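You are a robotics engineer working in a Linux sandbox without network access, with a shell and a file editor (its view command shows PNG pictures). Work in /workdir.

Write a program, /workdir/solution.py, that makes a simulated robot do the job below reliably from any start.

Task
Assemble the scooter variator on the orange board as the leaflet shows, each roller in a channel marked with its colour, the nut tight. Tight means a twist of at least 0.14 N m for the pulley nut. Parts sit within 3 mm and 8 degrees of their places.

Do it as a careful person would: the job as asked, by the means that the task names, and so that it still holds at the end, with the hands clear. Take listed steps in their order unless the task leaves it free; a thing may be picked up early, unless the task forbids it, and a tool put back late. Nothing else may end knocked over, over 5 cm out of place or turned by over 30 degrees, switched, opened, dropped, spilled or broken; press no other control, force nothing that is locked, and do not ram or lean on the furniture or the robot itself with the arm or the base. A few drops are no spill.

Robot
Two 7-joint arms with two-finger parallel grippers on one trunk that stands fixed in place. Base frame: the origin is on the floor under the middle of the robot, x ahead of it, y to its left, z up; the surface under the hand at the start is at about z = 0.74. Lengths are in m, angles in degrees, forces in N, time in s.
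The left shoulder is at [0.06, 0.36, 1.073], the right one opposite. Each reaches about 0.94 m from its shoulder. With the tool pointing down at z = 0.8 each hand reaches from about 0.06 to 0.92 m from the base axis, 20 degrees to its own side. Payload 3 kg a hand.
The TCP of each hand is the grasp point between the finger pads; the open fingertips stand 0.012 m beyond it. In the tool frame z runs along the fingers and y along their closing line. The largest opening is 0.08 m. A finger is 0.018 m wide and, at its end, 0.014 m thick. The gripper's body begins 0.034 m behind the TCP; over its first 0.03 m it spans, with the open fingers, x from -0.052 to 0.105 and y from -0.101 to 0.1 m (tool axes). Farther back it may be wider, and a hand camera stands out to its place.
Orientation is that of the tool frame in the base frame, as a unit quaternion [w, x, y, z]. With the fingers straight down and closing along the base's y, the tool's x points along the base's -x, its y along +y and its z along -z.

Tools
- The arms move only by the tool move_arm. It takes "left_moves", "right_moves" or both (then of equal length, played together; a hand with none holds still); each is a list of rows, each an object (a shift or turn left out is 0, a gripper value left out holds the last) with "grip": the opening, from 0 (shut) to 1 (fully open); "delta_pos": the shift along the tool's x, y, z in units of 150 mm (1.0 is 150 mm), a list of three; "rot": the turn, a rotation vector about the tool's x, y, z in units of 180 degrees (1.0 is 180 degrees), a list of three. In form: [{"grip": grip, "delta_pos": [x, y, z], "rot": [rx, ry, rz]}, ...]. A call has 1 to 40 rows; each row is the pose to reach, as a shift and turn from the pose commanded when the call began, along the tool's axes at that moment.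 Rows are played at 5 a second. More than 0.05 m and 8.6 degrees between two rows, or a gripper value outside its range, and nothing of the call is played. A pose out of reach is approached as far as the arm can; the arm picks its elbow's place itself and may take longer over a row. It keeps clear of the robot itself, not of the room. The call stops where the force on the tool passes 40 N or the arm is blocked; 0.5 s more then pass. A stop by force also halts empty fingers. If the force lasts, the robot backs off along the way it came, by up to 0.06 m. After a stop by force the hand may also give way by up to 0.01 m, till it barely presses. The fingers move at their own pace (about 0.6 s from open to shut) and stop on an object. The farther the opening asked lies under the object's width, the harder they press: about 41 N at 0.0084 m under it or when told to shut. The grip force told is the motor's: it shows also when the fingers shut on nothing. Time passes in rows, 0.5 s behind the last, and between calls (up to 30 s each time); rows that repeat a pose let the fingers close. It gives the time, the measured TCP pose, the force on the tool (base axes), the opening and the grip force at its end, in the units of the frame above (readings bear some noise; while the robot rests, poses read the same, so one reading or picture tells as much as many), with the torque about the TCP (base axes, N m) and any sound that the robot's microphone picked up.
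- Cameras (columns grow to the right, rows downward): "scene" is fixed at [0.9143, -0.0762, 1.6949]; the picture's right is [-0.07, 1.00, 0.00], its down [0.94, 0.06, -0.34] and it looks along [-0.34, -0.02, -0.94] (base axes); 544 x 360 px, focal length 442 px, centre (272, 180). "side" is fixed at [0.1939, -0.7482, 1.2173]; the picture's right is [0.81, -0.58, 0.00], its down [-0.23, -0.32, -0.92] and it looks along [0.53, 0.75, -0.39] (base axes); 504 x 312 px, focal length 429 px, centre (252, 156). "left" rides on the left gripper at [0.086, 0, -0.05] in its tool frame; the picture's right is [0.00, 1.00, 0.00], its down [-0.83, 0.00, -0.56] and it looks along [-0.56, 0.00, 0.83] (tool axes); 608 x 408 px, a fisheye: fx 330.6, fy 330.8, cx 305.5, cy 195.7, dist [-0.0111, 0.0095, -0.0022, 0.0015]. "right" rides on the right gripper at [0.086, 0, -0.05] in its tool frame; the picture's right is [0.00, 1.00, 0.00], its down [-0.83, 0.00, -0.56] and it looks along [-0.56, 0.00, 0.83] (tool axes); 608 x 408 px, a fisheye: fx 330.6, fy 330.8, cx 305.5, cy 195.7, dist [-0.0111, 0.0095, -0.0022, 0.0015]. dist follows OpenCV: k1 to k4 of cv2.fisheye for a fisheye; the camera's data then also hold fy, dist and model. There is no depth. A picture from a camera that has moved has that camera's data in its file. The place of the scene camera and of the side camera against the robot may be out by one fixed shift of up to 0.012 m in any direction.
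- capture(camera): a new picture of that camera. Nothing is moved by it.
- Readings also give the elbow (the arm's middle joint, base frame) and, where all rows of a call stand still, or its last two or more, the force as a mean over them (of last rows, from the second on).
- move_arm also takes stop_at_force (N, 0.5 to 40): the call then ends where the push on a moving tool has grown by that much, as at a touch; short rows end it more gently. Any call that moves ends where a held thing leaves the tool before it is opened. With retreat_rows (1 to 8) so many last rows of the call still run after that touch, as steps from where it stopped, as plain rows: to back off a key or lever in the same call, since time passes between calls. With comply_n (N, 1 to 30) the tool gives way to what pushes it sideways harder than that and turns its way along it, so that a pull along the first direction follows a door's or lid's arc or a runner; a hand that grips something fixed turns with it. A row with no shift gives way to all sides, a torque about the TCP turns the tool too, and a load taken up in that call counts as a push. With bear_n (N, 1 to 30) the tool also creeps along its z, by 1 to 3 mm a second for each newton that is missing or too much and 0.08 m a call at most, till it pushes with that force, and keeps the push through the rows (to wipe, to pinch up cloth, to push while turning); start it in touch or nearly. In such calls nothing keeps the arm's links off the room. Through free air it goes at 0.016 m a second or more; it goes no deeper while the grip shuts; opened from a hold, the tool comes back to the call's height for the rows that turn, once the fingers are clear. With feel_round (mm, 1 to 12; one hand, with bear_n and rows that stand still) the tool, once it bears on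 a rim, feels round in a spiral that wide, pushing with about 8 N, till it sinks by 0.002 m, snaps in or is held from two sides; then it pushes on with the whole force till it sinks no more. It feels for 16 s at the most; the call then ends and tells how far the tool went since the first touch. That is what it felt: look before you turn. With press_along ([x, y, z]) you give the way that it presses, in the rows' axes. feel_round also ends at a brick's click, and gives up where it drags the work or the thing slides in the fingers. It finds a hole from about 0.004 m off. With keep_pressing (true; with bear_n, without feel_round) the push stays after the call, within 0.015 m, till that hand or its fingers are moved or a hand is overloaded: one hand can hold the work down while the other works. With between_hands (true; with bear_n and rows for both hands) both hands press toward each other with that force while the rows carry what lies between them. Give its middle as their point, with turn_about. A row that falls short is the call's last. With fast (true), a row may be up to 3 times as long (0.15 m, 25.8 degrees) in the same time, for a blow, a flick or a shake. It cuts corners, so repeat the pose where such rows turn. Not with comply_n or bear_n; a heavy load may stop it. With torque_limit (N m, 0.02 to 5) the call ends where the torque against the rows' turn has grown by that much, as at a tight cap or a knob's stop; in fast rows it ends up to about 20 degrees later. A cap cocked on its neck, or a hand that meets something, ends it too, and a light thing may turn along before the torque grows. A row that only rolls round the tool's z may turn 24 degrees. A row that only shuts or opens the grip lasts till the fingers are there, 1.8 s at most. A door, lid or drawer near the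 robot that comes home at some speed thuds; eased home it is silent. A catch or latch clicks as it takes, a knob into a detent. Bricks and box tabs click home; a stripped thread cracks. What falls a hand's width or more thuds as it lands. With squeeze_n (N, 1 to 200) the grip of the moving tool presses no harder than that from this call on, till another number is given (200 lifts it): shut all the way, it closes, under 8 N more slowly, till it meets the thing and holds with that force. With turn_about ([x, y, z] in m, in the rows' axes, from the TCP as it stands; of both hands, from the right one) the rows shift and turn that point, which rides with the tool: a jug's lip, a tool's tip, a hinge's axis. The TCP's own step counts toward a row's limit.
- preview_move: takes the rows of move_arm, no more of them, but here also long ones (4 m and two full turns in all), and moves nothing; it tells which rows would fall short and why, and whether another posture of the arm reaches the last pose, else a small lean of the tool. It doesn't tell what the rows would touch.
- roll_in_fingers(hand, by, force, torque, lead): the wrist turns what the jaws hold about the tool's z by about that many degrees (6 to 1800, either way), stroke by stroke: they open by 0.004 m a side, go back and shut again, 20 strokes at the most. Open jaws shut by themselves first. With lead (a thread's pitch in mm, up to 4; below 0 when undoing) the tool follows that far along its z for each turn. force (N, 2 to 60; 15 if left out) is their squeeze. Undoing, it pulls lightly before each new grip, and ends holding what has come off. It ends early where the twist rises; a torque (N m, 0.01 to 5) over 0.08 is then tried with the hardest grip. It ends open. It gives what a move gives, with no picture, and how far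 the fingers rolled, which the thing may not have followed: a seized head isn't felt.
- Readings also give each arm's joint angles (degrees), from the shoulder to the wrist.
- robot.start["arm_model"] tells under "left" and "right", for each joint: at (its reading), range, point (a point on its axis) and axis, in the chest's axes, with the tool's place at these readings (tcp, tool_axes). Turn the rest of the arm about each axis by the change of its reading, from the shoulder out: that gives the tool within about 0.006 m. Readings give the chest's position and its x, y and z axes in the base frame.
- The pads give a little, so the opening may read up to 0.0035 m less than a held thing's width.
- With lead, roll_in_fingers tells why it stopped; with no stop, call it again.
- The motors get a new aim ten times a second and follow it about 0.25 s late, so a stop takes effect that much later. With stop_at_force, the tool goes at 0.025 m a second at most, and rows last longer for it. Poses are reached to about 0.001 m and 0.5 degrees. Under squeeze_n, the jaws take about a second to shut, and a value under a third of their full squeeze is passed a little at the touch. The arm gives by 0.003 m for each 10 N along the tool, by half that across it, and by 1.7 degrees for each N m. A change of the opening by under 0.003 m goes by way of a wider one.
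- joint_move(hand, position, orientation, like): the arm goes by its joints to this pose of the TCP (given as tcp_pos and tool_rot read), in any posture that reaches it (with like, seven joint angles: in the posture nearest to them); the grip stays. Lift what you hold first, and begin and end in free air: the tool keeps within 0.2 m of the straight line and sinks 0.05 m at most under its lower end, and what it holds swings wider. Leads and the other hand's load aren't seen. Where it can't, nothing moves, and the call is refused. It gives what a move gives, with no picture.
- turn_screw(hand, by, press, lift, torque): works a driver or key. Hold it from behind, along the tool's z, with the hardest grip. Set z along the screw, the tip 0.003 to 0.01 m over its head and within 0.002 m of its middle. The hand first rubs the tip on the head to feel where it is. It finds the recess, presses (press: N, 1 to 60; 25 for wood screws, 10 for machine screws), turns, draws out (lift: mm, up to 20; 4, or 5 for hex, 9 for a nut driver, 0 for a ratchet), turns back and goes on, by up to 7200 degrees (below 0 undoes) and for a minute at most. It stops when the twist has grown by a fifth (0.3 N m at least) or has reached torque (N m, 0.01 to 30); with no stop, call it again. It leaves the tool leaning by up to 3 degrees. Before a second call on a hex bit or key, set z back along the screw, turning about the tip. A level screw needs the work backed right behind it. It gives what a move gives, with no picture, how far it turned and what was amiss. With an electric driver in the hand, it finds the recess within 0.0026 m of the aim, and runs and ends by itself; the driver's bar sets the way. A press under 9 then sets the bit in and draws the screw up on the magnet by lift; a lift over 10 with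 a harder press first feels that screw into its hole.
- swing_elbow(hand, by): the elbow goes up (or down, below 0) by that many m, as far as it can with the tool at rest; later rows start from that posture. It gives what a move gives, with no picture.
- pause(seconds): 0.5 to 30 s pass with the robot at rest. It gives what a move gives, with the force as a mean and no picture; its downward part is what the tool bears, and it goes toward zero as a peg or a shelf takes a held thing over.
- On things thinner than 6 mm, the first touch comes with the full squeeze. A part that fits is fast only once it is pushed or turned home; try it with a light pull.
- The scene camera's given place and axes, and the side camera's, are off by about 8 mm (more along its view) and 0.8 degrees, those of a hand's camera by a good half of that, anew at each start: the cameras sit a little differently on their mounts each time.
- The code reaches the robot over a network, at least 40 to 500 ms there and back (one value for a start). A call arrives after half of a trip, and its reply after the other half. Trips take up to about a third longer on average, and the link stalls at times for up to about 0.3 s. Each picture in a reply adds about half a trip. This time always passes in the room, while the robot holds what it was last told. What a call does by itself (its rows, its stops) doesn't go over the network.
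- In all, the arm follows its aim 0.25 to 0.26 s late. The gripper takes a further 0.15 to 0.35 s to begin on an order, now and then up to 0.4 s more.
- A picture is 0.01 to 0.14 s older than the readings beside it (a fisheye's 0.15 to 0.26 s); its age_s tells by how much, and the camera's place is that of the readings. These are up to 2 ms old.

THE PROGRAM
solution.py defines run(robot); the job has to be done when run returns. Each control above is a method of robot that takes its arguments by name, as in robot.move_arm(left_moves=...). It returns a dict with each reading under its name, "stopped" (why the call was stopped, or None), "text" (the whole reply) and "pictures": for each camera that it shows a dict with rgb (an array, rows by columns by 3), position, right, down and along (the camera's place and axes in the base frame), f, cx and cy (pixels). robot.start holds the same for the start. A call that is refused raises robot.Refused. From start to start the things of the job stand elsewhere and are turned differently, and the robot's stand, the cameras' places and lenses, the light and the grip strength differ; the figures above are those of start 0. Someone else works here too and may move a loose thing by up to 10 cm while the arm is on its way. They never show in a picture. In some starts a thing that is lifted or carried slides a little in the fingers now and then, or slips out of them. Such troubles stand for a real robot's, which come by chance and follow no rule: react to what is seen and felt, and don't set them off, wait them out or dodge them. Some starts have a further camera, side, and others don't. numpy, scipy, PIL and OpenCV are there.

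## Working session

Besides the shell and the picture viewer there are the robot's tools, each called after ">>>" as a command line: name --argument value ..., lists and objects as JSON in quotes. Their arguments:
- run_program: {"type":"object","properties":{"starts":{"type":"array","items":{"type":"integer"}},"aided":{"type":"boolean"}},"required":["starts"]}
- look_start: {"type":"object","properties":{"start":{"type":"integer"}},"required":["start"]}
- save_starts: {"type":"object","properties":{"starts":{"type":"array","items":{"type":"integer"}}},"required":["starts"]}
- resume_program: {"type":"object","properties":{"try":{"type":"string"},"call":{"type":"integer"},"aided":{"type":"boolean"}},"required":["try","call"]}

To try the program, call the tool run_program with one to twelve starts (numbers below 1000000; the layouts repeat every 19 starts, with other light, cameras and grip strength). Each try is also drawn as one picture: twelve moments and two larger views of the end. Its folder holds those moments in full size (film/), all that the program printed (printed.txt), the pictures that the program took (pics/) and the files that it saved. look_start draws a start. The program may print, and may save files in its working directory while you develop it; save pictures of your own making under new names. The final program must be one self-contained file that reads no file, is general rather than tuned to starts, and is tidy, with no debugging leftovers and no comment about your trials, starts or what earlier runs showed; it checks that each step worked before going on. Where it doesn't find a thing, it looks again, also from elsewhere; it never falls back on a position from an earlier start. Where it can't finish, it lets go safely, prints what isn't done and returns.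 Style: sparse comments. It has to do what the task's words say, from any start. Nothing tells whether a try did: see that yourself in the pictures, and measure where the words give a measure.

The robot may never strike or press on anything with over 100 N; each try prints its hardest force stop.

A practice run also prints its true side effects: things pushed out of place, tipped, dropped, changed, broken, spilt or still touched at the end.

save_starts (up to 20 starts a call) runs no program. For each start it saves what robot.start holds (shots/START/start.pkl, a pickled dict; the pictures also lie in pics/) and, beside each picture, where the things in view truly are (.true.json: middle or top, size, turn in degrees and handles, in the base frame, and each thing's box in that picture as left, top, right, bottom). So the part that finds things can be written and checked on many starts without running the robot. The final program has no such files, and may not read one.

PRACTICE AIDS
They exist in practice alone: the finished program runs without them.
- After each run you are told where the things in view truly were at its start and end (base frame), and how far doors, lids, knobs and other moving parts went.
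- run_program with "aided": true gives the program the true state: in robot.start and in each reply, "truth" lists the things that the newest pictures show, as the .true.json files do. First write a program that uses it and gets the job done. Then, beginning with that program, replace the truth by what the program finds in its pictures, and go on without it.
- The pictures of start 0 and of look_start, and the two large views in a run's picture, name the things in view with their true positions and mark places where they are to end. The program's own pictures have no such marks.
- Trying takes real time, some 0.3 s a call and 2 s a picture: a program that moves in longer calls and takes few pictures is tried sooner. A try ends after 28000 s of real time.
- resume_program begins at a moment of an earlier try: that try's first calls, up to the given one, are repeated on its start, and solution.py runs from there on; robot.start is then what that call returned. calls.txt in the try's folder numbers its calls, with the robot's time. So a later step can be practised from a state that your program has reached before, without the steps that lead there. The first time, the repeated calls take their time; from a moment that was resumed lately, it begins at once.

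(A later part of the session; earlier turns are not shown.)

```bash
cd /workdir; python3 - <<'EOF'
from PIL import Image
fs=['402_right','431_left','504_right','507_right']
ims=[Image.open(f'runs/029_start214/pics/{f}.png').convert('RGB') for f in fs]
W=Image.new('RGB',(1216,816))
for i,m in enumerate(ims): W.paste(m,((i%2)*608,(i//2)*408))
W.save('/tmp/m214.png')
EOF
sed -n 395,450p runs/029_start214/calls.txt | tr '\n' ';'
```

```text
395 696.9 s move_arm;396 700.2 s move_arm;397 701.1 s swing_elbow;398 702.9 s move_arm;399 703.7 s move_arm;400 704.5 s move_arm;401 705.2 s move_arm;402 706.0 s move_arm;403 706.8 s move_arm;404 707.6 s move_arm;405 709.3 s move_arm;406 710.1 s move_arm;407 711.2 s move_arm;408 712.3 s move_arm;409 714.8 s move_arm;410 715.9 s pause;411 715.9 s capture;412 719.0 s move_arm;413 720.1 s pause;414 720.1 s capture;415 725.7 s move_arm;416 727.7 s move_arm;417 728.7 s pause;418 728.8 s capture;419 744.0 s move_arm;420 745.4 s move_arm;421 746.4 s pause;422 746.5 s capture;423 751.9 s move_arm;424 753.0 s pause;425 753.0 s capture;426 757.2 s move_arm;427 760.4 s move_arm;428 761.3 s swing_elbow;429 763.2 s move_arm;430 763.9 s move_arm;431 764.7 s move_arm;432 765.4 s move_arm;433 766.2 s move_arm;434 767.0 s move_arm;435 768.7 s move_arm;436 769.5 s move_arm;437 770.2 s move_arm;438 771.0 s move_arm;439 771.8 s move_arm;440 772.5 s move_arm;441 773.3 s move_arm;442 774.0 s move_arm;443 774.8 s move_arm;444 776.4 s move_arm;445 777.3 s move_arm;446 786.2 s move_arm;447 788.4 s move_arm;448 789.7 s move_arm;449 790.7 s move_arm;450 792.0 s move_arm;
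```

View /tmp/m214.png

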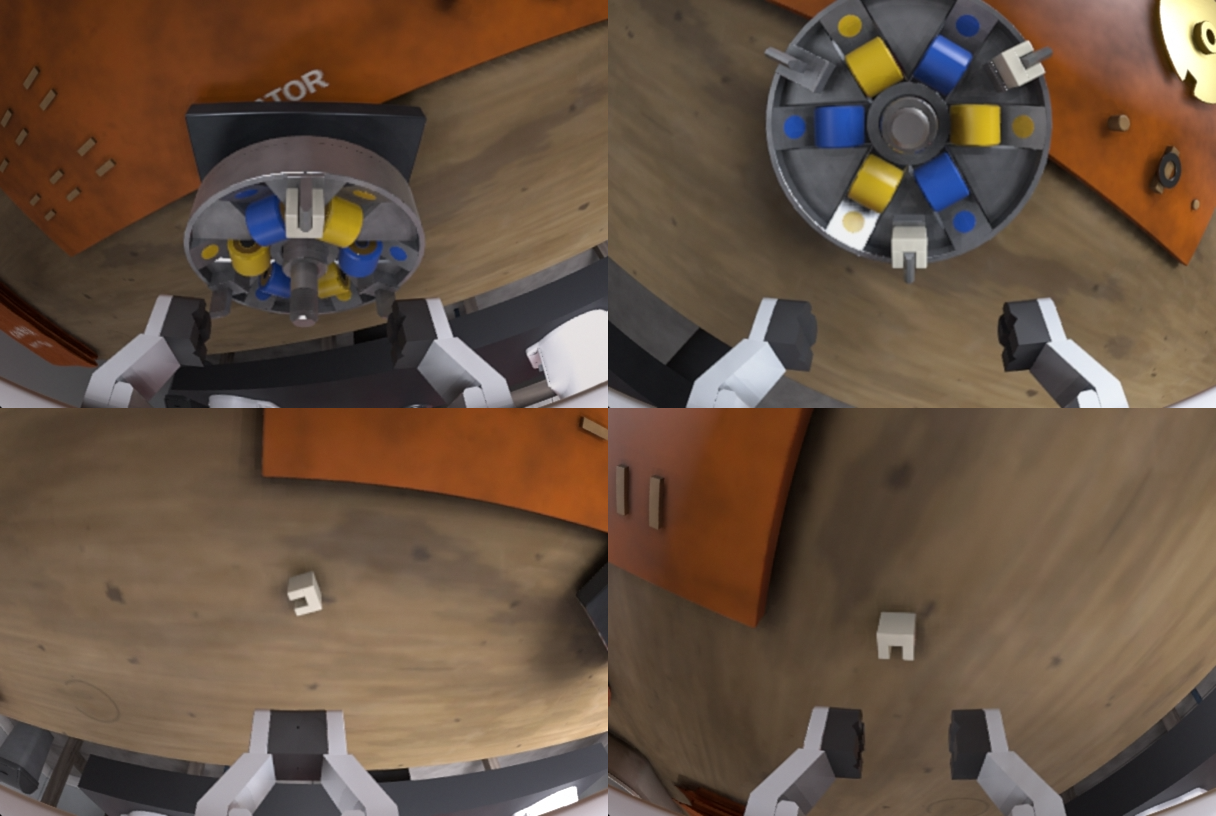

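```bash
cd /workdir; python3 - <<'EOF'
import cv2, numpy as np
im=cv2.imread('runs/029_start214/pics/431_left.png'); im=cv2.resize(im,None,fx=4,fy=4,interpolation=cv2.INTER_CUBIC)
h=cv2.cvtColor(im,cv2.COLOR_BGR2HSV); out=[]
for name,m in (('yellow',cv2.inRange(h,(18,170,70),(32,255,255))),('blue',cv2.inRange(h,(100,110,50),(125,255,255)))):
    for c in cv2.findContours(m,cv2.RETR_EXTERNAL,cv2.CHAIN_APPROX_NONE)[0]:
        (x,y),(w,hh),a=cv2.minAreaRect(c)
        if cv2.contourArea(c)>16*900 and np.hypot(x/4-301,y/4-125)<90: out.append((name,x,y,a))
cx,cy=np.mean([o[1:3] for o in out],0)
for n,x,y,a in out: print(n,'off radial by %.1f deg'%((a-np.degrees(np.arctan2(y-cy,x-cx))+45)%90-45))
EOF
cmp solution.py runs/029_start214/solution.py && echo same; grep -nE "open\(|pickle|truth|imwrite|imread|np\.(load|save)|TODO|debug" solution.py; grep -nE "^(import|from) " solution.py; grep -c "#" solution.py; grep -n "print(" solution.py; cat runs/028_start20*/printed.txt runs/029_start21*/printed.txt | sort | uniq -c | sort -rn | cut -c1-140
```

```text
yellow off radial by 2.8 deg
yellow off radial by -1.1 deg
yellow off radial by -1.3 deg
blue off radial by 0.8 deg
blue off radial by 0.1 deg
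blue off radial by 0.9 deg
same
6:from collections import Counter
7:from contextlib import suppress
8:from functools import cached_property, lru_cache, partial
9:from itertools import product
11:import cv2
12:import numpy as np
13:from scipy import ndimage
14:from scipy.spatial.transform import Rotation
20
2126:                print(f"{error}; trying again")
2154:        print("the variator is assembled and the nut is tight")
2157:        print(f"not finished ({reason}); not fitted: {dict(undone) or 'any part'}")
     20 the variator is assembled and the nut is tight
      3 the yellow roller slipped out of the fingers; trying again
      2 the nut slipped out of the fingers; trying again
      2 the drive sleeve isn't where it was; trying again
      2 the blue roller isn't where it was; trying again
      1 the yellow roller isn't seen in its seat; trying again
      1 the washer slipped out of the fingers; trying again
      1 the ramp plate slipped out of the fingers; trying again
      1 the ramp plate jams over its seat; trying again
      1 the pulley was moved during the survey; trying again
      1 the nut isn't where it was; trying again
      1 the nut doesn't sit on the shaft's tip; trying again
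      1 the left arm was stopped: stopped in row 1 (left hand): the force on the tool changed by as much as was asked; the commanded pose no
```

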